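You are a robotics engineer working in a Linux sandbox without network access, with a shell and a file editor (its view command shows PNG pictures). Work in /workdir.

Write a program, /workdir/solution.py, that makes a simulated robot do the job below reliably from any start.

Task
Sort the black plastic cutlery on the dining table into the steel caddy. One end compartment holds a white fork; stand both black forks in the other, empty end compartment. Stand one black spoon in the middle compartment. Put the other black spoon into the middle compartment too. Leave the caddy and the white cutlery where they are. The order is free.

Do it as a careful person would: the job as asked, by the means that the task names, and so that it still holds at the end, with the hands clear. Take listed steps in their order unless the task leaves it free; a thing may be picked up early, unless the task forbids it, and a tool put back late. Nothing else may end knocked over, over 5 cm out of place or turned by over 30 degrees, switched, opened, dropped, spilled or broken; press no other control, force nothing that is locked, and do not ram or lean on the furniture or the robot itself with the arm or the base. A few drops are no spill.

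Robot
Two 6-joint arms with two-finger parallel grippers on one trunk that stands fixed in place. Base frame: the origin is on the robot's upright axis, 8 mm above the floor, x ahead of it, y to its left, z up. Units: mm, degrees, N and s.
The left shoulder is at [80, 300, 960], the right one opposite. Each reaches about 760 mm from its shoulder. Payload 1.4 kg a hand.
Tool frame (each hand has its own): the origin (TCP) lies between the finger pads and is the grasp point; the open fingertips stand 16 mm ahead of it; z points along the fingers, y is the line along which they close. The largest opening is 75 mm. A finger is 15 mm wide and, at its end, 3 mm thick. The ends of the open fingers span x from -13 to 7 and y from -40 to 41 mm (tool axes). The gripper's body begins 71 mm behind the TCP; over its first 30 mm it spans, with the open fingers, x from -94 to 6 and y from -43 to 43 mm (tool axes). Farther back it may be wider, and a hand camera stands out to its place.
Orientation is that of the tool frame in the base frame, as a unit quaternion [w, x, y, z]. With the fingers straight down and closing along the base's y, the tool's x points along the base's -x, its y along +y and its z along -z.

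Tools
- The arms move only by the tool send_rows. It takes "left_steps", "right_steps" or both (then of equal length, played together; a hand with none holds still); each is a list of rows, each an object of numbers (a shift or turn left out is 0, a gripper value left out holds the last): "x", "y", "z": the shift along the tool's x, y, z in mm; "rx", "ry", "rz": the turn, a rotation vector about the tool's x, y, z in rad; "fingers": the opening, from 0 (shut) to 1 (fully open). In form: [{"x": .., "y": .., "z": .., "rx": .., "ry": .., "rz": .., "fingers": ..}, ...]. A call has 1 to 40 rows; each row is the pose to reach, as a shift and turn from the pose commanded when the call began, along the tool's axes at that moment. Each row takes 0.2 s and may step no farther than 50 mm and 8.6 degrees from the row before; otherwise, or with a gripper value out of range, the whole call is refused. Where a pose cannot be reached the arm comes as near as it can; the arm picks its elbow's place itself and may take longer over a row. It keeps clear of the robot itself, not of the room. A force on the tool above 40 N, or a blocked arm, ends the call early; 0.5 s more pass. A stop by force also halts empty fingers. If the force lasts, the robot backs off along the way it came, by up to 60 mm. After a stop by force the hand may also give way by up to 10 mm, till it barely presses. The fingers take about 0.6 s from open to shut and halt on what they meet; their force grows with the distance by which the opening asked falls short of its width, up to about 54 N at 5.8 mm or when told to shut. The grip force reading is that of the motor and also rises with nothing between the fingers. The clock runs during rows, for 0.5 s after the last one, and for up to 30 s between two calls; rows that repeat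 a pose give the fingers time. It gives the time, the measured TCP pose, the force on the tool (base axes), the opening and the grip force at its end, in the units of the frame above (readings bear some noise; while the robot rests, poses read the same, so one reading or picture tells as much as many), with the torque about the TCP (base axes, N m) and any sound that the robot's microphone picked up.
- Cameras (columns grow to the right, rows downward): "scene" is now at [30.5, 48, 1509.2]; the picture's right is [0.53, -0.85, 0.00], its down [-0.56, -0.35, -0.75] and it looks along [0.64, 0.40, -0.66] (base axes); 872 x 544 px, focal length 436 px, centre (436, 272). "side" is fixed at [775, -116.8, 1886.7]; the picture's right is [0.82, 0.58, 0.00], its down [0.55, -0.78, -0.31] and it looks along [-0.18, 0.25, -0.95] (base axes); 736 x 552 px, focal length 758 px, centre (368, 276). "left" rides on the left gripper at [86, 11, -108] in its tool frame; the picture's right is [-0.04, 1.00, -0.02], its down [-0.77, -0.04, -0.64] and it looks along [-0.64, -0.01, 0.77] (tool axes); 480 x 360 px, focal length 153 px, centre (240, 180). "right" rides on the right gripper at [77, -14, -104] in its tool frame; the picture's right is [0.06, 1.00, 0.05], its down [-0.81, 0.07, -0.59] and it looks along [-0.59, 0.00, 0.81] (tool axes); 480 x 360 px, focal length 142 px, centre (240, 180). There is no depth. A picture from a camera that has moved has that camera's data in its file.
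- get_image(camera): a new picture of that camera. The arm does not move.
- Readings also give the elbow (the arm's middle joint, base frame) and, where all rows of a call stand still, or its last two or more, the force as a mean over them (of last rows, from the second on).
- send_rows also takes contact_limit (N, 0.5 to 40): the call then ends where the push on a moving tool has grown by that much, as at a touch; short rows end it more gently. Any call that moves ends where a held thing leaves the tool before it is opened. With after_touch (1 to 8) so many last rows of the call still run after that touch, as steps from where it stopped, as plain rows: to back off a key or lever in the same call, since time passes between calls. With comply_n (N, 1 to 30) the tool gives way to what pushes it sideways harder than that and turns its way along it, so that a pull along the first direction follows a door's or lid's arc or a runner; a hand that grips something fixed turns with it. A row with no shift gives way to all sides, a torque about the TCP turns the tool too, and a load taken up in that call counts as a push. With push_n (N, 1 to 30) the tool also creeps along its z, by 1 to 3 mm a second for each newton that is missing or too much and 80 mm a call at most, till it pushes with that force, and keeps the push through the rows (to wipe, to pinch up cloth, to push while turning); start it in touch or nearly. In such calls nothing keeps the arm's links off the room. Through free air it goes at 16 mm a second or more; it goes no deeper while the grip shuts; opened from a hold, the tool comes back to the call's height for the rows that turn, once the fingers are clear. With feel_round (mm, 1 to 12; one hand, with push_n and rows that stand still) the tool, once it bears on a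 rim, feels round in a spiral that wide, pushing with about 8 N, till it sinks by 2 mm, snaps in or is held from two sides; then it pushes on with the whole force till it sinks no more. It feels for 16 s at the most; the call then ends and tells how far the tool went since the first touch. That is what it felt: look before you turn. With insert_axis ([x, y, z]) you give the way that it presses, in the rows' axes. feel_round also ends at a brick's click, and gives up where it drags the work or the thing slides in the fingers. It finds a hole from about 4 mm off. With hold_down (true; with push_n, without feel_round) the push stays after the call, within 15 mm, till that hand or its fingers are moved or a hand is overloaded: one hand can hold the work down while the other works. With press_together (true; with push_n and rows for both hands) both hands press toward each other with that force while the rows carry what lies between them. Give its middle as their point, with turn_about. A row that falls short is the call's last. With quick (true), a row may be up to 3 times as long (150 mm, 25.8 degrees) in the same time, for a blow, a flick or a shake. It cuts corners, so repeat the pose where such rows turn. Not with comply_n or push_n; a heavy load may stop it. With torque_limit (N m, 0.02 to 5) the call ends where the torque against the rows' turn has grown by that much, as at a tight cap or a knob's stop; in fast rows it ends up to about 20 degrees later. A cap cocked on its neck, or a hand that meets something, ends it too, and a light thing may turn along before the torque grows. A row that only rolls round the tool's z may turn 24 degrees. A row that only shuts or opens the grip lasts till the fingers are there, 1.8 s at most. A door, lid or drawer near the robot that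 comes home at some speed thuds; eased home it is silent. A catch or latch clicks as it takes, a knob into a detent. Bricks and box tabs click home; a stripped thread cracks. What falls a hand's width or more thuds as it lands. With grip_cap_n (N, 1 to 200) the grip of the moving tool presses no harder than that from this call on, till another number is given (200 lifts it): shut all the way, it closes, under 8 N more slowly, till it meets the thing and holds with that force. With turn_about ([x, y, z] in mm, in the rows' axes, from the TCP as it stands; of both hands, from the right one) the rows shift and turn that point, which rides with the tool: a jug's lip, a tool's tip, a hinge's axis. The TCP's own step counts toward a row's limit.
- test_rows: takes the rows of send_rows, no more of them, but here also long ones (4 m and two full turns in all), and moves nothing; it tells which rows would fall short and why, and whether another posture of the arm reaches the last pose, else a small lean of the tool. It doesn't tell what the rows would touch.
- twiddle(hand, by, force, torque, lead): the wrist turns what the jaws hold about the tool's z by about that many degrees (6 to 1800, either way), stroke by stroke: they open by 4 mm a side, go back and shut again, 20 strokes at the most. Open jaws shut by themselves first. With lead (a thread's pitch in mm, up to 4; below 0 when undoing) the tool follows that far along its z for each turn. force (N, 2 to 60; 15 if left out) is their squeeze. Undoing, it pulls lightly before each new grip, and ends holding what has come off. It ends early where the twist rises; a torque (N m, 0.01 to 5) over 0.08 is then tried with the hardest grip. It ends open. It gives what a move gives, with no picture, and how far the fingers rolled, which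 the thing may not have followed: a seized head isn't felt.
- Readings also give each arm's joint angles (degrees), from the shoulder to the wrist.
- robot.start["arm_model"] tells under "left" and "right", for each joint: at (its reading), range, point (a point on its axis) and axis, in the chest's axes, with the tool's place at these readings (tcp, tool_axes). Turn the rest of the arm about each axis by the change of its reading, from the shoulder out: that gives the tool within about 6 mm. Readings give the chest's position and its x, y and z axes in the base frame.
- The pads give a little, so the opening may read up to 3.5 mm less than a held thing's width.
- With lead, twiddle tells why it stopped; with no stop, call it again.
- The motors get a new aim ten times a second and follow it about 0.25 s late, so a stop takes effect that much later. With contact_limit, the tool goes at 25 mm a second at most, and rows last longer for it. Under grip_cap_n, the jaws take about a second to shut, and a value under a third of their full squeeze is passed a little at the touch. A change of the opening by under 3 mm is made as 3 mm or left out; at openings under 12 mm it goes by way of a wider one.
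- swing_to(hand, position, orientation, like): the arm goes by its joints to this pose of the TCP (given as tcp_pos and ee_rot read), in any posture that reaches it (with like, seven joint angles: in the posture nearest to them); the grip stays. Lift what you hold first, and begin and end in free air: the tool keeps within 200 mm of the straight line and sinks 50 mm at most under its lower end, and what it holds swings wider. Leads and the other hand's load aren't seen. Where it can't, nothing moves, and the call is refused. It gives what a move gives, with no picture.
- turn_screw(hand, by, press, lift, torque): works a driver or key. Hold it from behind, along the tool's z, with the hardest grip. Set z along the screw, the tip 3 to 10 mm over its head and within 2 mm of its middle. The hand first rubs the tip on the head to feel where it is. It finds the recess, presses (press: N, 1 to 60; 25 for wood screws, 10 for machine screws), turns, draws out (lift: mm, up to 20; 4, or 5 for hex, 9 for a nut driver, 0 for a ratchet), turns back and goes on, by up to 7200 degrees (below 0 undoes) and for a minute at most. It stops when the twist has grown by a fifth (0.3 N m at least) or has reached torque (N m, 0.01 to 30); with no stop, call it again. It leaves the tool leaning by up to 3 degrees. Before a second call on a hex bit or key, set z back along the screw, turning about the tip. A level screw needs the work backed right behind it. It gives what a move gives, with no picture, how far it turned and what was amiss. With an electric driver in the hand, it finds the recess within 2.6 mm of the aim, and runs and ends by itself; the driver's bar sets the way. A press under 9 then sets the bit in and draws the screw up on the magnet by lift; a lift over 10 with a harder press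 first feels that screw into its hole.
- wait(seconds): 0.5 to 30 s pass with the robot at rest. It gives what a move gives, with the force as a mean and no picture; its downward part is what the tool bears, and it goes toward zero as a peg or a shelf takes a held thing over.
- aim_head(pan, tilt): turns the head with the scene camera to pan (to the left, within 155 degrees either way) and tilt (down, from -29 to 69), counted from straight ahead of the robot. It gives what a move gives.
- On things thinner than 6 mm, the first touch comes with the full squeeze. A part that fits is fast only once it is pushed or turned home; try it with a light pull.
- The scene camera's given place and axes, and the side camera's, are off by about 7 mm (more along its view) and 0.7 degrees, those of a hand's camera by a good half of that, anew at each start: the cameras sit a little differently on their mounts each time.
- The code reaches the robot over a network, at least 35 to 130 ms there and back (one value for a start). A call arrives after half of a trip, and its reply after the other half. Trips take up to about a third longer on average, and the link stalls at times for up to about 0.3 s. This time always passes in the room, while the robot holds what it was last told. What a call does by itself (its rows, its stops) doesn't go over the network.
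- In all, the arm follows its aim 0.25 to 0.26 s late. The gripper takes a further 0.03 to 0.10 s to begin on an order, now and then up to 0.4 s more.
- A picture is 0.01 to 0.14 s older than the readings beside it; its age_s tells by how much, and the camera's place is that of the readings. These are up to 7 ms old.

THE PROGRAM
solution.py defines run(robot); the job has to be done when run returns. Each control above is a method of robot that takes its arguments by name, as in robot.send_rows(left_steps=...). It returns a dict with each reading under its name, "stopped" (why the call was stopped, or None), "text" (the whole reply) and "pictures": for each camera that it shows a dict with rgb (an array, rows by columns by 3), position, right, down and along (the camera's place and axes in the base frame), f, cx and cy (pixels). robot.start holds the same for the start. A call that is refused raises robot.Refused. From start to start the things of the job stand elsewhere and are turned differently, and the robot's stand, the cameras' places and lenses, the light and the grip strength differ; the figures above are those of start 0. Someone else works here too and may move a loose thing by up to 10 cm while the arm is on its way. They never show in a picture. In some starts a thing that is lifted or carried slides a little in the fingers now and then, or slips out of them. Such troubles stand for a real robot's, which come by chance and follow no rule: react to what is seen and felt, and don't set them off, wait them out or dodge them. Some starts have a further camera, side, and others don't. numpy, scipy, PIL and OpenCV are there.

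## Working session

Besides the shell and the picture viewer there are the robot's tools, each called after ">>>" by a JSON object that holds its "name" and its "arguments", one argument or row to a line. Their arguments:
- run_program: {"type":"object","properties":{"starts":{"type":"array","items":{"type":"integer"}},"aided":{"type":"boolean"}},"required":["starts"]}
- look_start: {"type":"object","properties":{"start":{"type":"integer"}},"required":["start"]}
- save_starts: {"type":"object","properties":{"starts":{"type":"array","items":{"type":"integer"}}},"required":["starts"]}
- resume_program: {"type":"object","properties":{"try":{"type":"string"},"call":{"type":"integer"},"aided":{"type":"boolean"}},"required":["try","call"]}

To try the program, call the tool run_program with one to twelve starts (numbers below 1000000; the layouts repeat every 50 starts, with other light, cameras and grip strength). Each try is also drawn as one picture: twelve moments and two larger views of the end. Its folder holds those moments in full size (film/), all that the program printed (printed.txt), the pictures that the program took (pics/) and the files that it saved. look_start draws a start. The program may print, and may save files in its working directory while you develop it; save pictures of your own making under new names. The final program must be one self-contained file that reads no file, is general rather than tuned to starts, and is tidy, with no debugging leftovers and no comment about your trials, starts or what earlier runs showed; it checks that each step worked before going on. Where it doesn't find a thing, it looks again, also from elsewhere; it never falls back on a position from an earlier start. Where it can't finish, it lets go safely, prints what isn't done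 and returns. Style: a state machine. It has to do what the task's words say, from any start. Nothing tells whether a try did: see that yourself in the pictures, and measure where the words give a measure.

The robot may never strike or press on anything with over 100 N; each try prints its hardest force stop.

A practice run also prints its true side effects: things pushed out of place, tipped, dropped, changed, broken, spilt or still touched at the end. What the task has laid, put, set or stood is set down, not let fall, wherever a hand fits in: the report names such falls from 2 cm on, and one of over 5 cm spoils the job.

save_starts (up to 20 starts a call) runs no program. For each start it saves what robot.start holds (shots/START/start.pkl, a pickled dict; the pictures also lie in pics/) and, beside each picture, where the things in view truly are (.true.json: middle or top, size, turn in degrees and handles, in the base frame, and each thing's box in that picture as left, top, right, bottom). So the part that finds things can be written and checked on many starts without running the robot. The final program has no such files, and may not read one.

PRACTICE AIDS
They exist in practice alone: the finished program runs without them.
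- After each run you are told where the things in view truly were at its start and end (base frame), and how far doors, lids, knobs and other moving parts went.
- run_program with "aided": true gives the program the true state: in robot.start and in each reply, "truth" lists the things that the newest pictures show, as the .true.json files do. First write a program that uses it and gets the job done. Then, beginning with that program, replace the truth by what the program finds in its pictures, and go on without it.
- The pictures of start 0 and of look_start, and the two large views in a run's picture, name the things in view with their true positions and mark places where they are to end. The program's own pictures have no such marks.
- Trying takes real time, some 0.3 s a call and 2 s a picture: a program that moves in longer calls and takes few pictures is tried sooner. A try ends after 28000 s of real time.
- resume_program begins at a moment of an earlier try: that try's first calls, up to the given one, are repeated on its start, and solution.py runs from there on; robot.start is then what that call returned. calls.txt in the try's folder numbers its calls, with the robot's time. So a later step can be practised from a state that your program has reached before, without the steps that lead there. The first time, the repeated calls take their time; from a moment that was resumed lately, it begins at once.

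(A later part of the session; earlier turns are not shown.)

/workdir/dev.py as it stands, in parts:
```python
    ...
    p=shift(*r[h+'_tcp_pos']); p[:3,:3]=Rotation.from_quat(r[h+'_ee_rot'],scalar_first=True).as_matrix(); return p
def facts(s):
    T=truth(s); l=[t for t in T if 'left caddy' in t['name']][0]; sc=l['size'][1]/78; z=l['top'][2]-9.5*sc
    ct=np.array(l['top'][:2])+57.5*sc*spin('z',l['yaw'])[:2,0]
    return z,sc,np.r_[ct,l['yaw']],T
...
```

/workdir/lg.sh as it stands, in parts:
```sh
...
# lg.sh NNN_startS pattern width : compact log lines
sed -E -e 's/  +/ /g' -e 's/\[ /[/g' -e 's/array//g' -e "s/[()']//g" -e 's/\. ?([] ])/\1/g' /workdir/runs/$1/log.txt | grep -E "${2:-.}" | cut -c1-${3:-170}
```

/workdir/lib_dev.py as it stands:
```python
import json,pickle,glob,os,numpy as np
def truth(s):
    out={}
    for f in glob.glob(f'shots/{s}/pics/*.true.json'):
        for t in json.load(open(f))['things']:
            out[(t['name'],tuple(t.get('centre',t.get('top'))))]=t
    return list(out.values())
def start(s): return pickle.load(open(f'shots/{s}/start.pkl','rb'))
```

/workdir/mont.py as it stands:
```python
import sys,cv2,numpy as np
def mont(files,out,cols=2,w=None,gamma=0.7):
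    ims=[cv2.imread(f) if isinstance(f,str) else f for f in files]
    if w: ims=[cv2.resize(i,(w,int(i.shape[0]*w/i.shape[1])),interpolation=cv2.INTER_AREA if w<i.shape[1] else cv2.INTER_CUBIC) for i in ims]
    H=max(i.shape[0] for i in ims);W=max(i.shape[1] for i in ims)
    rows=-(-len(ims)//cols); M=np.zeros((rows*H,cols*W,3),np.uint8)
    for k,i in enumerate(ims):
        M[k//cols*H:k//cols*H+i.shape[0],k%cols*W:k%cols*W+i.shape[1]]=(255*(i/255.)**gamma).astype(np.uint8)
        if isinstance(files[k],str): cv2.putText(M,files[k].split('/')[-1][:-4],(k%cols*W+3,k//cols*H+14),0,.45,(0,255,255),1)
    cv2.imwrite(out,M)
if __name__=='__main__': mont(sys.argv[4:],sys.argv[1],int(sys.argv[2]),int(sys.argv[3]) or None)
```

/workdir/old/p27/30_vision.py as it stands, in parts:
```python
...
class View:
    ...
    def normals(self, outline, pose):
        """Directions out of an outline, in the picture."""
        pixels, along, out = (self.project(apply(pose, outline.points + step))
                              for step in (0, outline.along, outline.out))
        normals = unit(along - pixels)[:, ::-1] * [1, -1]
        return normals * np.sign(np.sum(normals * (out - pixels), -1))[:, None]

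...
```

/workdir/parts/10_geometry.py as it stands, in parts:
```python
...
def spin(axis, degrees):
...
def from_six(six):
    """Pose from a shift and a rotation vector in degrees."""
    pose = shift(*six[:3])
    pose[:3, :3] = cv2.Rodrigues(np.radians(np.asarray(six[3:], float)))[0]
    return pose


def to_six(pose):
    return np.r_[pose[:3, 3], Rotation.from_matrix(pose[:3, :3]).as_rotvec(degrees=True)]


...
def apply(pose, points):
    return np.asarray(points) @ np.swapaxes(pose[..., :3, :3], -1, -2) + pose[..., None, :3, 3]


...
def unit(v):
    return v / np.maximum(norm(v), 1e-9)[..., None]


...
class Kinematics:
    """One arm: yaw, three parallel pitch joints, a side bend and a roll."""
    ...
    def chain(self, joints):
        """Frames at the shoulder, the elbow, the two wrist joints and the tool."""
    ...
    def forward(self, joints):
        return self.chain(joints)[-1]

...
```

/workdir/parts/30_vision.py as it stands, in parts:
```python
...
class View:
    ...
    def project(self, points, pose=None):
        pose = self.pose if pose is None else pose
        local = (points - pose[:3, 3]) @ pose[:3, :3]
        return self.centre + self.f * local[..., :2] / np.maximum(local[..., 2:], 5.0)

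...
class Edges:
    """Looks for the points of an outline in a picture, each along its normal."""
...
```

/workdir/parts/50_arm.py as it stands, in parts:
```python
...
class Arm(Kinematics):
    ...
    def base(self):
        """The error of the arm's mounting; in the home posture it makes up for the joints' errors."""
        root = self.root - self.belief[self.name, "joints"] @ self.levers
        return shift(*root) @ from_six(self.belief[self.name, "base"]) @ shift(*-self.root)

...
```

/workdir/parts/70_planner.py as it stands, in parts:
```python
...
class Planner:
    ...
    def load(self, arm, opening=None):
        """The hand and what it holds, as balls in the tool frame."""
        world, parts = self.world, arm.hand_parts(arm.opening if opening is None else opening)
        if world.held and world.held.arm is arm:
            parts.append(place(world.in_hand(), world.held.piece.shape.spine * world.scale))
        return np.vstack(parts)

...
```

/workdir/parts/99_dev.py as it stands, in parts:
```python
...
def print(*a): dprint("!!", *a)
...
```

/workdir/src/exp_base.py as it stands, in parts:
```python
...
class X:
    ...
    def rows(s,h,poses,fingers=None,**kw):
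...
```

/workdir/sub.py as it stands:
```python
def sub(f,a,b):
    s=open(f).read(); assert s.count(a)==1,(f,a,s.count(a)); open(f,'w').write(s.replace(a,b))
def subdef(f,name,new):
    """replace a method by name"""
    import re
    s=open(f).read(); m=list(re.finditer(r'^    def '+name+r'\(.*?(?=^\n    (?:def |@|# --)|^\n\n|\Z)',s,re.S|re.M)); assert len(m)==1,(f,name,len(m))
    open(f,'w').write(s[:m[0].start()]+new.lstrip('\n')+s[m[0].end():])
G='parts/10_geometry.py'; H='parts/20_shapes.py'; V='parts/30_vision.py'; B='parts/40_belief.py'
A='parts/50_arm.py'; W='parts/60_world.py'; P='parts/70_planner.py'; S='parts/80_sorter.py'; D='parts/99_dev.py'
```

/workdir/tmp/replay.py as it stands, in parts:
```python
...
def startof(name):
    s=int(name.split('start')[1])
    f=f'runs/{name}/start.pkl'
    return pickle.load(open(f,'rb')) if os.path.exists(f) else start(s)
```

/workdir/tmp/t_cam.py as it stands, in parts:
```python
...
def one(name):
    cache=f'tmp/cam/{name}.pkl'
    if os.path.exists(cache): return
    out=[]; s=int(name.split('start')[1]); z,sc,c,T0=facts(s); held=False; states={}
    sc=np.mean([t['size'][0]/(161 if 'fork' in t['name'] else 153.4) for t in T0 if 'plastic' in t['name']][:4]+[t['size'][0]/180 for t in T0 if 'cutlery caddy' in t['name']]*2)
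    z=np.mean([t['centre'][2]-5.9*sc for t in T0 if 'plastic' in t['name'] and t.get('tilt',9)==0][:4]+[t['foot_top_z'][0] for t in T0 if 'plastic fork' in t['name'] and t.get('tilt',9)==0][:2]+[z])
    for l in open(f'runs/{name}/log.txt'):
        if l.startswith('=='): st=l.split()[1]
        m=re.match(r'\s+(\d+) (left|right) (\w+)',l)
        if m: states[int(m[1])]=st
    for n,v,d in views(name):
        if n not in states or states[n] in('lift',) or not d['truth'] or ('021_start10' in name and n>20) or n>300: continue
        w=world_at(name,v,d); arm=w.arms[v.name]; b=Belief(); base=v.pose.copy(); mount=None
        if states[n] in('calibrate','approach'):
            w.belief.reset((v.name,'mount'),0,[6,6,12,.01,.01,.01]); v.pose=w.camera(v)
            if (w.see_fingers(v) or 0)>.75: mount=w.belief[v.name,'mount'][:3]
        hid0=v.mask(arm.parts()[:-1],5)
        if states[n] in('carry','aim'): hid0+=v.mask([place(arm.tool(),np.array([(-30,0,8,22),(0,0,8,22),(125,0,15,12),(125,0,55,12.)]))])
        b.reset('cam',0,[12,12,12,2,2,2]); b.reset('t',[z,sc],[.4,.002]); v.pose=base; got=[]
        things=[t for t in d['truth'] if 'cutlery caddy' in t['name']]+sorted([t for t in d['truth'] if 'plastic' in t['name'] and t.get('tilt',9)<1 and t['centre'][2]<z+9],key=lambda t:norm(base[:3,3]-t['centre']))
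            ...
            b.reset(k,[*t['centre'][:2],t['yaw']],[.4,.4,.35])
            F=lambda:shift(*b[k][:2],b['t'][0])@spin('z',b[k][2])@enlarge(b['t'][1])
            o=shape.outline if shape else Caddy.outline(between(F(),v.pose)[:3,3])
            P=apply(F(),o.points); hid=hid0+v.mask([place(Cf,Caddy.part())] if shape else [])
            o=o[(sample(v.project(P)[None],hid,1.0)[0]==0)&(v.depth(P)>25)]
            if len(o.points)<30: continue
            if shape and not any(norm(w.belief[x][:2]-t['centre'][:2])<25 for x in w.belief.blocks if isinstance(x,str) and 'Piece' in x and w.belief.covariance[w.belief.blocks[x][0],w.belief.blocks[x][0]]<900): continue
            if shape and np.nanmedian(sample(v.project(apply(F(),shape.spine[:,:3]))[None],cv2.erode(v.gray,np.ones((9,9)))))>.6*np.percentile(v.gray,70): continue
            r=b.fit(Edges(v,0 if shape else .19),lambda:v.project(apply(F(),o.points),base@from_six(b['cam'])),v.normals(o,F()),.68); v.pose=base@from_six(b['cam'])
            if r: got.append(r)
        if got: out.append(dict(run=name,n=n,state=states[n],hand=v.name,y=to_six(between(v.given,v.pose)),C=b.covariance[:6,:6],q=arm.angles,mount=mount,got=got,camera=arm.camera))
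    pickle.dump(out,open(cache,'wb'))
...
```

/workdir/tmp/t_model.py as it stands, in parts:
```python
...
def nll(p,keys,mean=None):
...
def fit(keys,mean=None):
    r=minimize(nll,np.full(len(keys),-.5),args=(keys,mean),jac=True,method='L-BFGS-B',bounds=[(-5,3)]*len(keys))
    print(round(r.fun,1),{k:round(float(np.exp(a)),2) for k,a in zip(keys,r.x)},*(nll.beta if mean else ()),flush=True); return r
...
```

View /workdir/tmp/m.png

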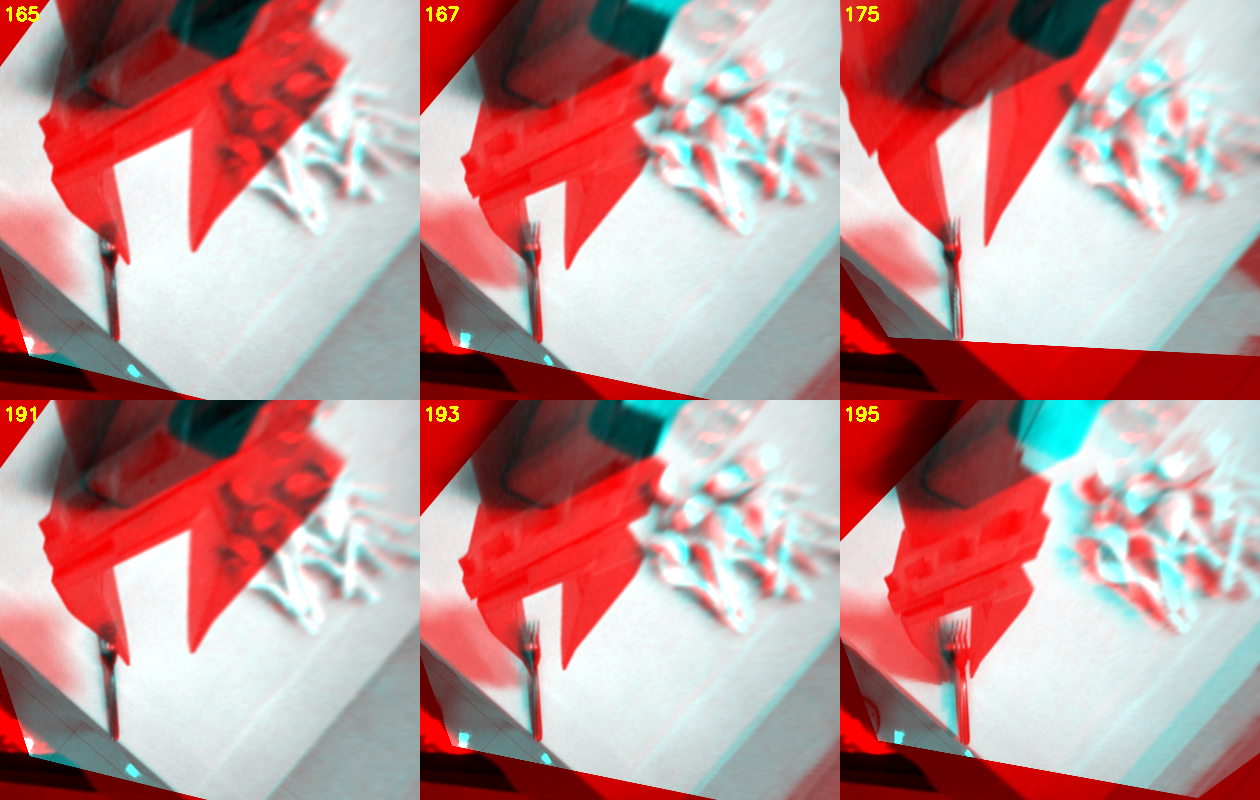

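```bash
cd /workdir && cat tmp/t_model3.py; ls tmp/cam | tr '\n' ' '; grep -n 'inv' tmp/t_model*.py | cut -c1-200
```

```text
from t_model import *
for G in groups:
    for k in('joint','baset','baser','mountt','mountr'):
        for i in range(G['F'][k].shape[1]): v=G['F'][k][:,i:i+1]; G['K'][f'{k}{i}']=v@v.T
    o=G['o']; n=len(o)
    # simple sag features: lever of the hand's middle about each joint
    st=startof(o[0]['run']); K=Kinematics(st['arm_model'][o[0]['hand']],np.array(st['chest position']))
    for nm,pt in(('lz',(0,0,100,0)),('lx',(100,0,0,0)),('l0',(0,0,0,1))):
        U=lambda q:(K.forward(q)@shift(*-K.TOOL)@np.array(pt,float))[2]/100
        G['F'][nm]=np.vstack([x['J']*np.array([-(U(x['q']+1e-3*u)-U(x['q']))/np.radians(1e-3) for u in np.eye(6)]) for x in o])
    for z in(40,60,80,120):
        U=lambda q:(K.forward(q)@shift(*-K.TOOL)@np.array((20,0,z,1.)))[2]/100
        G['F'][f'c{z}']=np.vstack([x['J']*np.array([-(U(x['q']+1e-3*u)-U(x['q']))/np.radians(1e-3) for u in np.eye(6)]) for x in o])
    Q=np.array([x['q'] for x in o])
    for L in(30,60,120):
        R=np.kron(np.exp(-.5*np.sum((Q[:,None]-Q)**2,-1)/L**2),np.ones((6,6))); G['K'][f'gt{L}']=G['K']['baset']*R; G['K'][f'gr{L}']=G['K']['toolr']*R

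    def tw(x,dp,w):  # world twist at the TCP -> camera six
        T=K.forward(x['q']); P=T@x['camera']; e=1e-3
        return to_six(between(P,shift(*T[:3,3])@from_six(e*np.r_[dp,w])@shift(*-T[:3,3])@P))/e
    def JT(q):
        T=K.forward(q); e=1e-3; L=[K.forward(q+e*u) for u in np.eye(6)]
        return np.array([np.r_[(A-T)[:3,3],to_six(A@np.linalg.inv(T))[3:]] for A in L]).T/e
    q0=K.joints(st[o[0]['hand']+'_joint angles']); J0=JT(q0); G['J0']=J0
    F=G['F']; Z=np.zeros(3)
    F['tcprot']=np.vstack([np.stack([tw(x,Z,u) for u in np.eye(3)],-1) for x in o])
    F['jtcp']=np.vstack([np.stack([tw(x,Z,c[3:]) for c in JT(x['q']).T],-1) for x in o])[:,3:]
    F['jhome']=(F['joint']-F['baset']@J0[:3])[:,3:]
    F['jcomp']=F['joint'][:,3:]-F['joint'][:,:3]@np.linalg.solve(J0[:3,:3],J0[:3,3:])
    F['jarm']=F['joint'][:,:3]; F['jwrist']=F['joint'][:,3:]
    for k in('tcprot','jtcp','jhome','jcomp','jarm','jwrist'):
        G['K'][k]=F[k]@F[k].T
        for i in range(3): G['K'][f'{k}{i}']=F[k][:,i:i+1]@F[k][:,i:i+1].T
if __name__=='__main__':
  b=['jarm','jwrist','baset','baser','toolt','toolr','mountt','mountr','playt','playr','noise']
  for k in('tcprot','jtcp','jhome','jcomp'): fit([k]+b,['c60'])
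  fit(['tcprot','jtcp','jhome','jcomp']+b,['c60'])
  fit(['tcprot','jtcp','jhome','jcomp']+b,['sag'])
  print([(G['name'],round(float(G['chi']),1)) for G in groups])
013_start0.pkl 013_start13.pkl 013_start4.pkl 013_start7.pkl 014_start1.pkl 014_start16.pkl 014_start20.pkl 014_start24.pkl 014_start26.pkl 014_start3.pkl 015_start0.pkl 015_start2.pkl 015_start20.pkl 015_start3.pkl 015_start5.pkl 015_start8.pkl 021_start10.pkl 021_start11.pkl 021_start12.pkl 021_start14.pkl 021_start20.pkl 021_start5.pkl 021_start8.pkl 021_start9.pkl 026_start10.pkl 026_start17.pkl 026_start19.pkl 026_start22.pkl tmp/t_model.py:34:    t=0; g=np.zeros(len(keys)); Ws=[np.linalg.inv(sum(np.exp(2*a)*G['K'][k] for a,k in zip(p,keys))) for G in groups]; beta=None
tmp/t_model.py:37:        A=sum(X.T@W@X for X,W in zip(Xs,Ws))+np.eye(Xs[0].shape[1])/25; beta=np.linalg.solve(A,sum(X.T@W@G['y'] for X,W,G in zip(Xs,Ws,groups))); nll.beta=beta,np.sqrt(np.diag(np.lin
tmp/t_model3.py:23:        return np.array([np.r_[(A-T)[:3,3],to_six(A@np.linalg.inv(T))[3:]] for A in L]).T/e
tmp/t_model6.py:22:    W=np.linalg.inv(sum(s[k]**2*G['K'][k] for k in b))
```

```bash
cd /workdir && cat tmp/t_model.py && python3 - <<'E'
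from sub import *
f='tmp/t_cam.py'
sub(f,"r=b.fit(Edges(v,0 if shape else .19),lambda:v.project(apply(F(),o.points),base@from_six(b['cam'])),v.normals(o,F()),.68)","r=b.fit(Edges(v,o,F()),lambda:v.project(apply(F(),o.points),base@from_six(b['cam'])),.6)")
sub(f,"z,sc,c,T0=facts(s);","z,sc,c,T0=facts(s,pickle.load(open(f'runs/{name}/fit/003_scene.pkl','rb'))['truth']);")
sub(f," or n>300: continue",": continue")
sub(f,"states[n] in('lift',)","states[n] in('lift','release')")
sub('dev.py',"def facts(s):\n    T=truth(s);","def facts(s,T=None):\n    T=T or truth(s);")
E
time timeout 570 python3 tmp/t_cam.py 035 033
```

```text
import sys,os; os.environ['OMP_NUM_THREADS']=os.environ['OPENBLAS_NUM_THREADS']='1'; sys.path[:0]=['.','tmp']
from replay import *
from scipy.optimize import minimize
from scipy.linalg import block_diag,cho_factor,cho_solve
np.set_printoptions(precision=2)
groups=[]
for f in sorted(glob.glob('tmp/cam/*.pkl')):
    O=pickle.load(open(f,'rb')); st=startof(O[0]['run'])
    for h in('left','right'):
        o=[x for x in O if x['hand']==h and np.sqrt(np.diag(x['C']))[3:].max()<1.0]
        if len(o)<4: continue
        K=Kinematics(st['arm_model'][h],np.array(st['chest position'])); F={}
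        def add(k,v): F.setdefault(k,[]).append(np.reshape(v,(6,-1)))
        for x in o:
            q,cam=x['q'],x['camera']; P=K.forward(q)@cam; e=1e-3; D=lambda Q:to_six(between(P,Q))/e
            J=np.stack([D(K.forward(q+e*u)@cam) for u in np.eye(6)],-1); x['J']=J
            fr=K.chain(q)
            Bs=np.stack([D(shift(*K.root)@from_six(e*u)@shift(*-K.root)@P) for u in np.eye(6)],-1)
            Tl=np.stack([D(fr[-1]@from_six(e*u)@cam) for u in np.eye(6)],-1)
            add('joint',J); add('baset',Bs[:,:3]); add('baser',Bs[:,3:]); add('toolt',Tl[:,:3]); add('toolr',Tl[:,3:]); add('mountt',np.eye(6)[:,:3]*[1,1,2]); add('mountr',np.eye(6)[:,3:])
            r=np.radians(q); add('gain',J*(r-np.radians([0,20,100,40,0,0])))
            for k in(1,2,3,4,6): add(f'sin{k}',np.c_[J*np.sin(k*r),J*np.cos(k*r)])
            U=lambda q:sum(m*p[2,3] for m,p in zip((0,1.0,.7,.8,.5),K.chain(q)))*9.81e-3
            tau=np.array([-(U(q+e*u)-U(q))/np.radians(e) for u in np.eye(6)]); x['tau']=tau
            add('sag',J*tau/[1,10,6,2,1,.3]); add('sign',J*np.tanh(tau/[1,.5,.5,.1,.1,.05]))
            add('len',np.stack([D(shift(*e*p[:3,2])@P) for p in fr[1:]],-1))
        F={k:np.vstack(v) for k,v in F.items()}
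        d=np.r_[0,np.cumsum([steps_apart(K.forward(a['q']),K.forward(b['q']),300,60) for a,b in zip(o,o[1:])])]
        R=np.exp(-abs(d[:,None]-d)); Ks={k:v@v.T for k,v in F.items()}; RR=np.kron(R,np.ones((6,6))); II=np.kron(np.eye(len(o)),np.ones((6,6)))
        Ks['playt']=Ks['toolt']*RR; Ks['playr']=Ks['toolr']*RR; Ks['playq']=Ks['joint']*RR; Ks['whiteq']=Ks['joint']*II
        Ks['noise']=block_diag(*[x['C'] for x in o])
        groups.append(dict(name=o[0]['run']+h[0],o=o,F=F,K=Ks,y=np.concatenate([x['y'] for x in o]),sign=K.sign))
def nll(p,keys,mean=None):
    t=0; g=np.zeros(len(keys)); Ws=[np.linalg.inv(sum(np.exp(2*a)*G['K'][k] for a,k in zip(p,keys))) for G in groups]; beta=None
    if mean:
        Xs=[np.hstack([G['F'][k] for k in mean]) for G in groups]
        A=sum(X.T@W@X for X,W in zip(Xs,Ws))+np.eye(Xs[0].shape[1])/25; beta=np.linalg.solve(A,sum(X.T@W@G['y'] for X,W,G in zip(Xs,Ws,groups))); nll.beta=beta,np.sqrt(np.diag(np.linalg.inv(A)))
    for i,(G,W) in enumerate(zip(groups,Ws)):
        y=G['y']-(Xs[i]@beta if mean else 0); a=W@y; t+=.5*y@a-.5*np.linalg.slogdet(W)[1]; M=W-np.outer(a,a); G['chi']=y@a/len(y); G['a']=a
        g+=[np.exp(2*b)*np.sum(M*G['K'][k]) for b,k in zip(p,keys)]
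    return t,g
def fit(keys,mean=None):
    r=minimize(nll,np.full(len(keys),-.5),args=(keys,mean),jac=True,method='L-BFGS-B',bounds=[(-5,3)]*len(keys))
    print(round(r.fun,1),{k:round(float(np.exp(a)),2) for k,a in zip(keys,r.x)},*(nll.beta if mean else ()),flush=True); return r
if __name__=='__main__':
    b=['joint','baset','baser','mountt','mountr','playt','playr','noise']
    fit(b); print([(G['name'],round(G['chi'],1)) for G in groups])
    fit(list(groups[0]['K']))
    fit(list(groups[0]['K']),['sag']); fit(list(groups[0]['K']),['sag','sign','joint'])
real	0m51.560s
user	1m33.920s
sys	0m3.082s
```

```bash
cd /workdir && timeout 400 python3 tmp/t_cam.py 030 028 && cat > tmp/t_model7.py <<'E'
from t_model3 import *
for G in groups:
    o,F=G['o'],G['F']
    def simple(x):
        r=np.radians(x['q']); p=r[1:4].sum(); J=x['J']; return np.c_[J[:,3]*np.sin(p),J[:,4]*np.cos(p)*np.sin(r[4]),J[:,1]*np.sin(r[1]),J[:,2]*np.sin(r[1]+r[2]-.24)]
    F['s']=np.vstack([simple(x) for x in o]); F['by']=F['baser'][:,1:2]
    F['inv']=F['joint']@np.linalg.inv(G['J0']); F['invt'],F['invr']=F['inv'][:,:3],F['inv'][:,3:]
    F['diff']=F['jcomp']-F['jhome']
    for k in('invt','invr','diff'): G['K'][k]=F[k]@F[k].T
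def ll(keys,x,mean):
    nll(x,keys,mean); return np.array([.5*G['chi']*len(G['y'])+.5*np.linalg.slogdet(sum(np.exp(2*a)*G['K'][k] for a,k in zip(x,keys)))[1] for G in groups])
b=['jarm','baset0','baset1','baset2','baser','mountt','mountr','playt','playr','noise']; M=['s','by']
if __name__=='__main__':
    L=[]
    for m in('jhome','jcomp'):
        keys=[m+str(i) for i in range(3)]+b; r=fit(keys,M); L.append(ll(keys,r.x,M))
    print([(G['name'][:3]+G['name'][9:],round(float(d))) for G,d in zip(groups,L[0]-L[1]) if abs(d)>3])
    fit(['jhome0','jhome1','jhome2','jcomp0','jcomp1','jcomp2']+b,M)
E
timeout 560 python3 tmp/t_model7.py
```

```text
2835.7 {'jhome0': 2.16, 'jhome1': 0.97, 'jhome2': 2.32, 'jarm': 0.01, 'baset0': 1.57, 'baset1': 3.27, 'baset2': 1.31, 'baser': 0.22, 'mountt': 2.55, 'mountr': 0.28, 'playt': 1.35, 'playr': 0.21, 'noise': 1.09} [ 1.07  1.19  0.5   0.17 -0.71] [0.04 0.06 0.03 0.04 0.05]
3132.6 {'jcomp0': 2.31, 'jcomp1': 1.05, 'jcomp2': 2.23, 'jarm': 0.98, 'baset0': 6.38, 'baset1': 2.09, 'baset2': 2.03, 'baser': 0.22, 'mountt': 2.62, 'mountr': 0.28, 'playt': 1.34, 'playr': 0.2, 'noise': 1.09} [ 1.1   1.19  0.59  0.35 -0.63] [0.04 0.06 0.04 0.09 0.06]
[('0137l', -6), ('0137r', -4), ('01420l', -4), ('01424l', -22), ('01426r', -3), ('0143r', 5), ('0152l', -9), ('01520l', -3), ('0153r', 4), ('0155l', -3), ('02111l', -6), ('02111r', -4), ('02112r', -8), ('02120l', -3), ('0215l', -4), ('0218l', -4), ('0219r', -4), ('02610l', -7), ('02619l', -3), ('02810l', -13), ('02810r', -3), ('02815r', -3), ('02817r', -5), ('02819l', -5), ('02821r', 12), ('02822l', -4), ('02823l', -3), ('02825l', -5), ('02825r', -4), ('02827l', -3), ('02827r', -3), ('02828l', -5), ('02828r', -9), ('02829l', 15), ('03025l', -7), ('03025r', -5), ('03027l', -4), ('03027r', -4), ('0305l', -4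), ('03050l', -4), ('03053r', 5), ('03074l', -24), ('033100l', -9), ('03352l', -5), ('03352r', 4), ('03354l', -3), ('03355l', -4), ('03356l', -4), ('03356r', -4), ('03357l', -4), ('03358l', -3), ('03358r', -3), ('03359l', -8), ('03359r', -4), ('03368l', -6), ('03370l', -3), ('03376l', 8), ('03376r', -4), ('03379l', -11)]
2780.6 {'jhome0': 1.97, 'jhome1': 0.62, 'jhome2': 2.31, 'jcomp0': 0.82, 'jcomp1': 0.69, 'jcomp2': 0.07, 'jarm': 0.01, 'baset0': 1.46, 'baset1': 2.8, 'baset2': 1.2, 'baser': 0.17, 'mountt': 2.55, 'mountr': 0.28, 'playt': 1.29, 'playr': 0.2, 'noise': 1.1} [ 1.09  1.19  0.57  0.14 -0.71] [0.04 0.06 0.04 0.04 0.04]
```

```bash
cd /workdir && sed -i "s/\[3:\].max()<1.0\]/[3:].max()<float(os.environ.get('LIM',1.0))]/" tmp/t_model.py && cat > tmp/t_model8.py <<'E'
from t_model7 import *
s=dict(jhome0=2.1,jhome1=1,jhome2=2.3,jarm=.2,baset0=1.6,baset1=3.2,baset2=1.3,baser=.22,mountt=2.55,mountr=.28,playt=1.3,playr=.21,noise=1.1); beta=np.array([1.07,1.19,.5,.17,-.71])
np.set_printoptions(precision=1)
for G in groups:
    o=G['o']; K=sum(v**2*G['K'][k] for k,v in s.items()); y=G['y']-np.hstack([G['F'][k] for k in M])@beta
    far=np.array([x['q'][2]<47 for x in o]); tr=np.repeat(~far,6)
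    if not far.any() or (~far).sum()<3: continue
    W=np.linalg.inv(K[np.ix_(tr,tr)]); a=W@y[tr]; j=np.array([2.1,1,2.3])**2*(G['F']['jhome'][tr].T@a)
    st=startof(o[0]['run']); q0=st[o[0]['hand']+'_joint angles']
    print(G['name'],'J',j,'home',np.round(q0)[[0,1,3,4,5,6]])
    for i in np.argsort([x['q'][2] for x in o])[:min(far.sum(),4)]:
        x=o[i]; k=slice(6*i,6*i+6); e=y[k]-K[k][:,tr]@a
        A=np.c_[G['F']['baset'][k]@spin('z',x['q'][0])[:3,:3],G['F']['tcprot'][k]@spin('z',x['q'][0])[:3,:3]]; Pz=np.diag([30,30,30,.4,.4,.4])**2
        print('     ',x['n'],x['state'][:3],x['q'].round()[:4],Pz@A.T@np.linalg.solve(A@Pz@A.T+x['C'],e))
E
LIM=3 python3 tmp/t_model8.py > tmp/l.txt; wc -l tmp/l.txt; awk '/^0/{h=$0; next} {if(h){print h; h=""; c=0}; if(c++<2) print}' tmp/l.txt | sed -E 's/  +/ /g; s/\[ /[/g; s/\. ?([] ])/\1/g'
```

```text
250 tmp/l.txt
013_start0l J [-0.5 1.6 -3.1] home [-0 27 93 60 90 -0]
 5 cal [-12 54 38 40] [0.3 0.4 0.1 0.3 0.1 0]
 240 gra [-16 66 38 78] [0.3 -1.3 0.6 -0.1 0.1 -0.2]
013_start13r J [0.6 0.9 -1.3] home [0 27 93 60 90 -0]
 121 gra [-5 75 37 17] [-1.6 -0.9 0.4 -0.2 0.3 -0.2]
 102 gra [-3 73 42 8] [-1.3 -0.6 -0.6 -0.2 0 -0.1]
013_start4l J [-1 0.4 2.2] home [0 27 93 60 90 -0]
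 160 gra [-65 73 36 72] [0.5 -0.5 -1.4 -0.1 0 -0.1]
 51 app [-25 65 45 70] [-0.1 0 -0.2 -0.1 0 -0.3]
013_start4r J [-0.8 -0.9 0] home [0 27 93 60 90 -0]
 11 app [71 64 45 73] [0.9 0.2 1.3 0 0 -0.1]
014_start1l J [-0.3 0.3 -0.2] home [-62 25 97 58 91 -62]
 128 app [17 66 37 80] [1.4 0.8 1.2 0 -0.1 -0.2]
 5 cal [46 46 43 63] [-0.6 -3.5 5.9 0 0 -0]
014_start16r J [0.9 -0.3 3.2] home [-62 25 97 58 90 -62]
 5 cal [-20 42 36 73] [1.8 0.1 1.1 0 -0.2 -0]
 13 app [8 69 36 57] [-0.1 2.2 0.6 0.6 -0 0.1]
014_start20l J [-0.8 -0.4 -2] home [0 27 93 60 90 -0]
 70 app [-2 70 37 32] [-2.2 0.2 0.2 0.2 0.3 0]
 218 app [-22 70 37 32] [5.7 2.4 -4.7 0.1 -0.1 -0.1]
014_start24l J [-5.1 2.8 -2.2] home [-0 26 91 63 90 -0]
 5 cal [28 40 41 70] [1.3 -1.2 -1.7 0 0.5 -0]
014_start3r J [-3.2 -0.2 -0.2] home [-62 25 97 58 90 -62]
 139 app [11 70 33 38] [3.9 -9.2 -4.3 -0 0.1 -0.2]
 178 app [-0 58 36 57] [5.2 -4.9 -2.9 -0.1 -0.2 -0.5]
015_start0l J [-0.2 1.2 -3.1] home [-0 27 93 60 90 -0]
 5 cal [-12 54 38 40] [-0.5 1.5 0.9 0.1 0 -0.2]
 199 app [-28 59 39 36] [5.1 -0.3 -0.1 -0 0 -0.2]
015_start2l J [2.3 -2.7 -1.4] home [0 27 93 60 90 -0]
 49 app [-4 61 36 70] [-2.7 1.4 1.1 -0 0 0.1]
 51 app [-5 62 40 66] [-2 0.6 2.7 -0.1 -0 0.1]
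015_start20l J [-0.7 -0.3 -2] home [0 27 93 60 90 -0]
 133 app [-28 64 32 64] [0.9 0.3 -3.1 0 0 0.2]
 204 app [-22 69 38 32] [6.1 2.9 -5 0.2 -0.1 -0.1]
015_start3r J [-3.3 -0.1 -0.2] home [-62 25 97 58 90 -62]
 234 app [-14 66 34 84] [5.4 -4.2 -3.7 -0.1 0.1 -0.3]
 13 app [-8 64 39 78] [2.8 -2.7 -1.2 -0.2 -0.1 -0.2]
015_start5l J [-1 0.7 4.7] home [0 27 93 60 90 -0]
 173 app [-33 67 37 50] [-1.2 0.8 -1 0.2 -0.6 0.3]
 192 app [-12 62 38 49] [1.7 1.3 -2.7 0.2 -0.1 -0.1]
015_start8l J [-0.8 -0.2 2] home [0 27 93 60 90 -0]
 113 app [-29 69 38 62] [0.6 -1 -1 -0 0 0.2]
 115 app [-29 72 40 59] [0.5 0.1 -0.5 -0.1 0.1 0.1]
021_start11l J [2.4 0.2 0.9] home [0 27 93 60 90 -0]
 5 cal [-38 50 41 73] [-2.4 1.3 1 0.1 0.1 0.5]
021_start14r J [0.1 -0.9 0.3] home [0 27 93 60 90 -0]
 199 cal [47 46 42 76] [3.2 -1 -2.4 0.1 0.5 -0.1]
021_start20l J [-0.7 -0.2 -2] home [0 27 93 60 90 -0]
 201 app [-22 71 35 32] [4.3 1.7 -3.9 0.1 0 -0.1]
 53 app [5 67 37 42] [-1.4 0 0.7 0.1 0.4 -0.2]
021_start5l J [-1.3 0.6 4.6] home [0 27 93 60 90 -0]
 168 app [-33 69 34 52] [-0.6 0 -0.4 0.3 -0.6 0.3]
 246 app [-12 63 43 44] [0.8 1.5 -1 0.2 -0.1 -0.3]
021_start8l J [-0.6 -0.2 2] home [0 27 93 60 90 -0]
 99 app [-20 75 33 62] [-0.3 0.2 -0.4 -0.4 0.1 0.2]
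021_start9l J [2.5 -0.4 -0.8] home [-0 27 93 60 90 -0]
 50 app [-14 61 39 62] [-2.9 0.8 1.7 0.1 0 -0.2]
021_start9r J [1.4 -0.5 -0.2] home [-0 27 93 60 90 -0]
 125 cal [39 45 42 73] [3.1 -1 -1.3 0.2 0.1 0.1]
028_start15l J [-2.9 -1.9 -1.8] home [0 26 92 62 90 -0]
 50 app [-9 66 36 69] [3.9 -1.5 -1.8 0.6 0.3 -0.1]
 68 app [-4 69 39 41] [1.4 -2.4 -2.2 -0.3 0.3 0]
028_start15r J [1.5 -0.5 0.2] home [-0 27 93 60 90 -0]
 152 app [16 63 45 62] [-3.4 -0.3 22.2 0 0 -0.3]
 146 cal [16 48 45 35] [-1.7 -1.1 2.4 -0 -0 0.1]
028_start17l J [0.2 0.3 2] home [44 18 76 86 90 44]
 53 app [-26 71 47 48] [0.7 -1.7 0.4 0 -0.1 0]
028_start18l J [-1.5 0.7 0.5] home [0 27 93 60 90 -0]
 234 app [-35 65 39 74] [-1 -1.7 1.9 -0 -0 -0.2]
 72 app [28 68 39 70] [-1.3 0.4 1.4 0.1 -0.1 0.3]
028_start19l J [-1.3 0.2 -2.8] home [27 8 89 83 90 27]
 52 app [-7 76 40 64] [0.6 -0 0.4 0.2 -0.1 -0.1]
 50 app [-7 73 40 67] [0.1 -0.2 -0.4 0.1 -0.1 -0.2]
028_start21l J [-1 -1.8 0.3] home [28 12 80 88 90 28]
 5 cal [-31 50 46 69] [0.4 -0.4 0.7 -0 0.2 0.2]
028_start21r J [3.8 1.2 0.7] home [39 8 85 87 90 39]
 174 app [27 61 40 75] [-2.6 1.1 -0.9 0.2 0.3 0]
 187 app [24 69 45 62] [-1.5 0.7 -0.6 0 -0 -0.3]
028_start25l J [-2 -1.3 -0.1] home [43 16 77 86 90 43]
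 51 app [-16 74 35 66] [-0.5 -0.4 -0.8 0.1 0.1 0.1]
 53 app [-16 76 38 62] [-2.4 -0.4 0.9 0.2 0.2 0.2]
028_start25r J [1.1 -1.2 -3.8] home [29 13 81 86 90 29]
 167 app [1 76 39 73] [0.5 2.2 -2.5 -0 -0 0.2]
 165 app [2 72 44 74] [0.4 -0.4 -1.5 0 -0.1 0]
028_start27l J [0.7 -0.5 2] home [42 13 84 83 90 42]
 142 app [-63 81 35 53] [-1 -1.4 -1.5 -0.3 0.4 -0.2]
 138 app [-63 75 38 55] [-0.6 -1.8 -0.2 -0.3 0.2 -0.2]
028_start28l J [2.1 -1.2 0] home [0 5 88 87 90 -0]
 95 app [-72 75 41 74] [-0.1 -2.1 0.4 -0.1 -0.1 -0.2]
 93 app [-72 65 44 77] [0.8 -1.5 -0.6 0 -0.1 -0.1]
028_start29l J [3.5 0 3.1] home [0 26 93 60 90 -0]
 33 app [-16 69 34 68] [-7 -7 -3.8 -0.3 0.3 -0.5]
 152 app [-26 66 37 55] [-4.6 -7.4 -4.7 0 0 -0.1]
030_start15l J [-3 -1.8 -2] home [0 26 92 62 90 -0]
 54 app [-9 70 37 65] [2.8 -1 -2.8 0.7 0.5 -0.1]
 167 app [-27 62 41 62] [3.2 1.1 -3.3 0.1 -0.1 0.3]
030_start15r J [1.3 -0.3 0.1] home [-0 27 93 60 90 -0]
 90 cal [16 52 36 39] [-0.9 -0.5 2.8 -0.1 -0 0.2]
 94 app [16 64 38 67] [-0.5 -0.5 1.9 -0.1 -0.3 0.2]
030_start20l J [-0.6 -0.4 -2.1] home [0 27 93 60 90 -0]
 226 app [-29 78 23 41] [0.9 0.7 -0.3 -0.4 -0 0.4]
 220 app [-29 67 35 33] [3.8 2.7 -2.9 -0.2 -0.3 0.1]
030_start25l J [-2.1 -1.3 -0] home [43 16 77 86 90 43]
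 58 app [-24 70 41 70] [-0.8 0.1 -0.1 0.2 0.3 0.1]
 61 app [-24 75 41 67] [-1.9 -1.1 -0.2 0.4 -0 0]
030_start25r J [1.4 -0.9 -3.9] home [29 13 81 86 90 29]
 173 app [1 73 39 76] [-0 -1.3 0.2 -0 -0.1 -0]
 176 app [1 78 39 72] [-0.6 -1.9 -2.1 -0 -0.1 -0.1]
030_start27l J [0.8 -0.3 2.1] home [42 13 84 83 90 42]
 128 app [-62 82 32 55] [-0.5 -2.9 -0.4 -0.3 0.3 -0.2]
 126 app [-63 76 36 57] [-0.2 -2.5 -0.1 -0.3 0.2 -0.2]
030_start29l J [3.3 0.1 3.2] home [0 26 93 60 90 -0]
 122 app [-26 70 38 50] [-3.4 -4.7 -1.3 -0.1 0.1 -0.2]
 13 app [-17 66 39 69] [-4.5 -4.9 -0.4 0 -0.1 -0.3]
030_start5l J [-1.3 0.6 4.8] home [0 27 93 60 90 -0]
 124 app [11 64 37 74] [-0.6 1.9 0.1 0 -0 0.2]
 294 app [-18 60 39 77] [0 0.9 -0.7 -0.1 -0.1 0.3]
030_start50l J [-0.2 1.4 -2.8] home [-0 27 93 60 90 -0]
 150 app [5 65 37 77] [1.3 1.3 0.1 0.1 0.1 0.3]
 187 app [-28 59 38 36] [1 -0.4 0.3 -0.1 -0.1 0.2]
030_start51l J [-0.2 0.6 0.2] home [-62 25 97 58 91 -62]
 132 app [17 66 37 81] [2.1 0.3 -0.8 0.3 -0.3 -0.1]
 5 cal [30 41 41 68] [2.3 -1.1 1 0.2 0.1 0.3]
030_start53r J [-3 -0.4 0.2] home [-62 25 97 58 90 -62]
 49 app [6 78 34 15] [8.1 -1.8 -8.5 0.5 0.1 -0.7]
 69 app [14 65 37 63] [2.9 -3.4 -2.8 0.1 0 -0.3]
030_start63r J [0.4 0.6 -1.2] home [0 27 93 60 90 -0]
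 93 app [-6 77 34 24] [-0.3 -0.4 0.1 0 0.1 -0]
030_start66r J [0.6 -0.2 2.7] home [-62 25 97 58 90 -62]
 85 app [-0 68 39 52] [0.2 0.4 -1.1 0.1 0.1 -0.2]
 81 app [0 54 41 62] [1.1 -2.3 -1.2 0.2 0.1 0]
030_start74l J [-5 2.5 -2.3] home [-0 26 91 63 89 -0]
 92 app [10 61 47 76] [3.9 0.3 -0.4 0.1 0.1 0.4]
033_start100l J [-0.8 0.9 -3.1] home [-0 27 93 60 90 -0]
 164 app [-26 70 34 41] [0.3 0.2 -0.2 0.5 0.1 -0]
 250 app [-3 70 35 74] [0.6 0.9 0.4 -0 0.1 -0.1]
033_start52l J [2.2 -2.6 -1.4] home [0 27 93 60 90 -0]
 51 app [-4 61 38 69] [-2 1.5 -1.4 -0.2 -0 0.3]
 53 app [-4 63 40 66] [-1.6 2 -0.7 -0.4 -0.1 0.3]
033_start52r J [2 0.3 -2.1] home [-0 27 93 60 90 -0]
 163 app [17 63 36 50] [2.6 7.2 -6.7 0 -0 -0.1]
 165 app [17 65 40 45] [0.2 4.8 -5.2 -0.1 0.2 0.2]
033_start54l J [-1.2 -0 1.8] home [0 27 93 60 90 -0]
 168 app [-64 70 35 77] [-0.3 -0.6 -2.2 -0 0 -0.1]
 170 app [-64 72 38 72] [-0.3 -1.3 -1.1 -0.1 0.1 -0.1]
033_start54r J [-0.6 -0.8 -0.1] home [0 27 93 60 90 -0]
 9 app [69 57 46 79] [0.3 -0.5 -2.1 0.1 -0 -0.3]
033_start55l J [-1.4 0.5 5.6] home [0 27 93 60 90 -0]
 203 car [-9 50 35 49] [-1.2 -0.1 0.2 0 0 0.4]
 130 car [-9 50 36 48] [-2.2 -0 -0.8 0 0.1 0.5]
033_start56l J [-2.1 -1.7 2] home [0 27 93 61 90 -0]
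 14 app [-3 74 44 74] [0.7 -0.1 -0.4 0.4 0.3 0.1]
 11 app [-3 70 44 77] [0.9 1.4 -0.4 0.4 0.3 0.2]
033_start56r J [-2.2 -1.4 -4.4] home [-0 27 93 60 90 -0]
 95 app [62 73 44 80] [-0.7 -1.5 1.2 0 -0 -0]
033_start58l J [-0.7 -0.1 2.2] home [0 27 93 60 90 -0]
 61 app [-30 68 39 63] [0.2 -2.9 0.4 0.4 -0.1 0.2]
 64 app [-29 72 41 58] [-0 -1.9 1.4 0.8 0.3 0.1]
033_start59l J [2.9 -0.5 -1] home [0 27 93 60 90 -0]
 56 app [-21 61 39 57] [-0 1.4 -1 -0.1 0.1 0.2]
 5 cal [-39 42 44 78] [0.7 0.9 0.6 0 -0.3 0.3]
033_start59r J [1.5 -0.7 -0.6] home [0 27 93 60 90 -0]
 128 cal [38 47 40 73] [2.1 -0.4 -0.1 -0.1 0 -0.1]
033_start68l J [-1.8 0.7 0] home [-0 27 93 60 90 -0]
 5 cal [1 46 39 57] [-0.7 -2.1 1.3 -0 -0.1 -0.2]
 71 app [8 66 41 65] [-1.2 0.2 0.2 0.5 -0.3 0.3]
033_start68r J [1.8 -0.1 0.6] home [-0 27 93 60 90 -0]
 215 app [29 64 45 26] [4.1 3.8 -5.4 0.1 -0 -0.1]
 217 app [29 67 47 23] [4.3 4.1 -4 0.2 0.2 -0.1]
033_start70l J [-1.1 -0.4 -1.9] home [-0 27 93 60 90 -0]
 119 app [-22 60 39 72] [-1.2 0.6 2.8 -0.1 0.1 0.2]
 189 app [-22 68 39 30] [6.9 5.1 -3.3 -0 0.2 0.1]
033_start76r J [-1 1.2 1.6] home [-0 27 93 60 90 -0]
 101 app [22 64 39 42] [-8 0.6 9.6 0.1 -0.1 -0.4]
 48 app [41 68 39 73] [-0.4 0.5 0.5 0 -0.1 -0.1]
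033_start79l J [3.5 0.2 3.2] home [0 26 93 60 90 -0]
 122 app [-26 66 38 54] [-3.7 -3.8 1.8 -0.1 0 -0.3]
 13 app [-16 67 39 69] [-4.4 -5.3 -0.6 0 0 -0.1]
035_start33l J [5 0.1 -0] home [-0 27 93 60 90 -0]
 195 app [-7 79 20 55] [-15.8 7.8 -8.4 0 0.1 0.1]
 225 app [-10 76 21 51] [-12.3 -5.3 -9.9 -0.1 0.1 0.4]
```

```bash
cd /workdir && cat > tmp/t_model9.py <<'E'
from t_model7 import *
s=dict(m0=2.1,m1=1,m2=2.3,jarm=.1,t0=1.6,t1=3.2,t2=1.3,baser=.2,mountt=2.55,mountr=.28,playt=1.3,playr=.21,noise=1.1)
for G in groups:
    o=G['o']; st=startof(o[0]['run']); K=Kinematics(st['arm_model'][o[0]['hand']],np.array(st['chest position']))
    for x in o:
        q=x['q']; T=K.forward(q); e=1e-3; x['JT']=np.array([np.r_[(A-T)[:3,3],to_six(A@np.linalg.inv(T))[3:]] for A in K.forward(q+e*np.eye(6))]).T/e
        c=K.chain(q); x['u']=unit((c[2]-c[0])[:3,3]); x['fold']=q[2]-13.77
def setm(fn,tt=False):
    for G in groups:
        F=G['F']; rows=[]; tr=[]
        for i,x in enumerate(G['o']):
            k=slice(6*i,6*i+6); B=fn(x,F['baset'][k],F['joint'][k]); rows.append(F['joint'][k][:,3:]-B@G['J0'][:3,3:]); tr.append(B if tt else F['baset'][k])
        R=np.vstack(rows); Tt=np.vstack(tr)
        for i in range(3): G['K'][f'm{i}']=np.outer(R[:,i],R[:,i]); G['K'][f't{i}']=np.outer(Tt[:,i],Tt[:,i])
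    return round(nll(np.log(list(s.values())),list(s),M)[0],1)
def simple(f0): return lambda x,B,J:B@(np.eye(3)-np.outer(x['u'],x['u'])/(1+(x['fold']/f0)**2))
def damped(lam,w):
    def fn(x,B,J):
        Wt=np.r_[[1e-3]*3,[w*np.pi/180]*3]; A=Wt[:,None]*x['JT']*180/np.pi
        return J@np.degrees(A.T@np.linalg.inv(A@A.T+lam**2*np.eye(6)))[:,:3]*1e-3
    return fn
if __name__=='__main__':
    print('none',setm(simple(1e-3)))
    print([(f0,setm(simple(f0)),setm(simple(f0),True)) for f0 in(8,11,14,17,21,26)])
    for w in(1,.3,.1): print(w,[(lam,setm(damped(lam,w)),setm(damped(lam,w),True)) for lam in(.02,.03,.04,.05,.07)])
    setm(simple(15),True); fit(list(s),M)
    setm(damped(.0316,.3),True); fit(list(s),M)
    print([(G['name'],round(float(G['chi']),1)) for G in groups if G['chi']>1.4])
E
LIM=3 timeout 570 python3 tmp/t_model9.py | sed 's/np.float64//g'
```

```text
none 6796.4
[(8, (6376.7), (6411.9)), (11, (6277.5), (6294.0)), (14, (6207.8), (6211.2)), (17, (6161.9), (6158.5)), (21, (6133.4), (6130.8)), (26, (6139.5), (6153.8))]
1 [(0.02, (6293.3), (6310.5)), (0.03, (6186.5), (6183.4)), (0.04, (6150.5), (6145.5)), (0.05, (6166.2), (6178.2)), (0.07, (6276.8), (6367.1))]
0.3 [(0.02, (6384.2), (6423.1)), (0.03, (6319.4), (6345.7)), (0.04, (6325.7), (6350.1)), (0.05, (6371.3), (6409.3)), (0.07, (6495.9), (6598.7))]
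0.1 [(0.02, (7023.4), (6990.0)), (0.03, (7230.6), (7184.5)), (0.04, (7384.4), (7340.6)), (0.05, (7481.4), (7451.5)), (0.07, (7561.5), (7581.4))]
6117.1 {'m0': 2.12, 'm1': 1.0, 'm2': 2.26, 'jarm': 0.14, 't0': 1.55, 't1': 3.03, 't2': 1.71, 'baser': 0.21, 'mountt': 2.53, 'mountr': 0.28, 'playt': 1.51, 'playr': 0.26, 'noise': 0.94} [ 1.1   1.28  0.61  0.14 -0.72] [0.03 0.05 0.03 0.04 0.04]
6247.5 {'m0': 2.22, 'm1': 1.01, 'm2': 2.26, 'jarm': 0.24, 't0': 1.66, 't1': 3.16, 't2': 2.53, 'baser': 0.21, 'mountt': 2.54, 'mountr': 0.29, 'playt': 1.52, 'playr': 0.26, 'noise': 0.94} [ 1.1   1.28  0.63  0.15 -0.7 ] [0.04 0.05 0.03 0.04 0.04]
[('013_start7r', 2.3), ('014_start26l', 1.4), ('021_start11l', 1.4), ('028_start15r', 2.4), ('028_start18l', 1.4), ('028_start29l', 2.2), ('030_start15l', 1.7), ('030_start15r', 4.2), ('030_start27r', 2.9), ('030_start29r', 1.5), ('030_start5r', 1.6), ('030_start51l', 1.5), ('033_start100l', 2.9), ('033_start70l', 1.7), ('033_start76l', 2.9), ('035_start33l', 2.4)]
```

```bash
cd /workdir && cat > tmp/t_model10.py <<'E'
from t_model9 import *
np.set_printoptions(precision=1)
setm(simple(21),True); nll(np.log(list(s.values())),list(s),M)
for G in groups:
    W=np.linalg.inv(sum(s[k]**2*G['K'][k] for k in s)); c=0
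    for i,x in enumerate(G['o']):
        k=slice(6*i,6*i+6); e=np.linalg.solve(W[k,k],G['a'][k]); chi=e@W[k,k]@e
        if chi>28 and c<3:
            c+=1
            A=np.c_[G['F']['baset'][k]@spin('z',x['q'][0])[:3,:3],G['F']['tcprot'][k]@spin('z',x['q'][0])[:3,:3]]; Pz=np.diag([30,30,30,.4,.4,.4])**2
            print(G['name'],x['n'],x['state'][:3],round(chi),(Pz@A.T@np.linalg.solve(A@Pz@A.T+x['C'],e))[:3],x['q'].round(),np.round(x['got'],2)*100)
E
LIM=3 timeout 570 python3 tmp/t_model10.py | sed -E 's/  +/ /g; s/\[ /[/g; s/\. ?([] ])/\1/g'
```

```text
013_start13r 41 app 37 [0.7 2.1 -1.5] [-19 42 70 58 -22 87] [84 98 74 94]
013_start13r 43 app 45 [-0.8 0.2 3.5] [-19 56 58 66 -21 88] [94 69 83]
013_start7r 136 gra 68 [-2.7 -1.1 44.7] [26 57 66 55 0 -8] [81]
015_start20l 225 app 30 [-5.5 -4.8 3.9] [-23 48 61 17 -9 -48] [95 82]
015_start20l 227 app 111 [13.1 15.7 -10.7] [-23 62 44 32 -9 -48] [84]
021_start11l 11 app 37 [8.1 0.4 -3] [-48 45 87 61 -13 34] [70 72]
028_start15r 150 app 36 [-3.5 -1 30.1] [16 59 47 63 -1 -4] [71]
028_start15r 152 app 38 [-2.5 -0.2 22.4] [16 63 45 62 -0 -4] [61]
028_start18l 49 app 48 [4 -7.2 -9.8] [8 54 55 29 0 92] [61]
028_start18l 51 app 51 [-2.7 3.5 6.8] [8 65 44 41 1 92] [71]
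028_start21r 183 app 30 [4.3 -2.6 1.2] [23 46 66 51 -2 25] [87 97]
028_start27r 243 app 64 [-8.4 4.9 38.6] [32 47 95 27 3 11] [76]
028_start28l 13 app 49 [1.1 0.6 0.4] [6 27 138 17 21 -78] [61 72]
028_start29l 15 app 37 [-2.1 -5.6 -2.1] [-17 67 40 69 -5 65] [84]
028_start29l 30 app 31 [1 3.7 2.3] [-17 56 50 59 -8 59] [93 88 80]
028_start29l 33 app 99 [-2.4 -6.7 -3.2] [-16 69 34 68 -8 59] [77 86]
030_start15l 169 app 49 [-11.8 -3.7 26] [-28 62 48 56 -12 -36] [71]
030_start15r 96 app 164 [-2 0.7 35.2] [16 64 45 61 -0 -5] [79]
030_start27r 170 app 112 [-5.3 4.7 33.1] [32 47 96 27 3 10] [72]
030_start29l 13 app 32 [-1.8 -4.8 0] [-17 66 39 69 -5 65] [88 61]
030_start5l 160 app 35 [1.4 3.5 -0.1] [-23 55 49 48 -22 -38] [70 86]
030_start51l 47 app 34 [-2.2 -5.7 -2.1] [59 37 66 57 4 33] [95 92 77]
030_start51l 49 app 117 [4.1 10.2 3.6] [60 52 55 65 4 33] [96 70]
030_start51l 65 app 42 [4.6 -9.4 -2.6] [75 52 65 41 27 48] [81 69 64]
033_start100l 162 app 35 [5.9 3 -3.4] [-26 61 46 32 1 6] [62 72]
033_start100l 229 app 47 [-0.2 3.3 0.5] [-14 64 44 41 -8 -97] [81 90]
033_start100l 231 app 340 [-0.6 -8.3 -2.8] [-14 66 47 36 -8 -97] [76]
033_start55l 154 app 39 [10.8 7 -5.9] [-22 54 56 33 -26 -34] [65 66]
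033_start55l 157 app 31 [-2.7 -0.8 1.8] [-22 56 60 28 -27 -35] [82 67]
033_start70l 185 app 103 [-10.2 -8.1 2.5] [-22 52 56 19 3 -35] [79]
033_start76r 85 app 61 [1.1 -2 -3.6] [21 57 59 42 7 106] [67 62]
033_start79l 13 app 32 [-1.8 -5.2 -0.1] [-16 67 39 69 -5 65] [75]
035_start33l 264 app 58 [0.5 7.4 -3.4] [-7 77 24 52 17 -100] [70]
035_start33l 307 app 31 [-4.5 2.5 1.4] [10 59 49 66 16 -93] [60 72]
035_start33l 316 app 54 [4.8 -3.4 4.1] [11 43 64 56 18 -92] [72 71]
```

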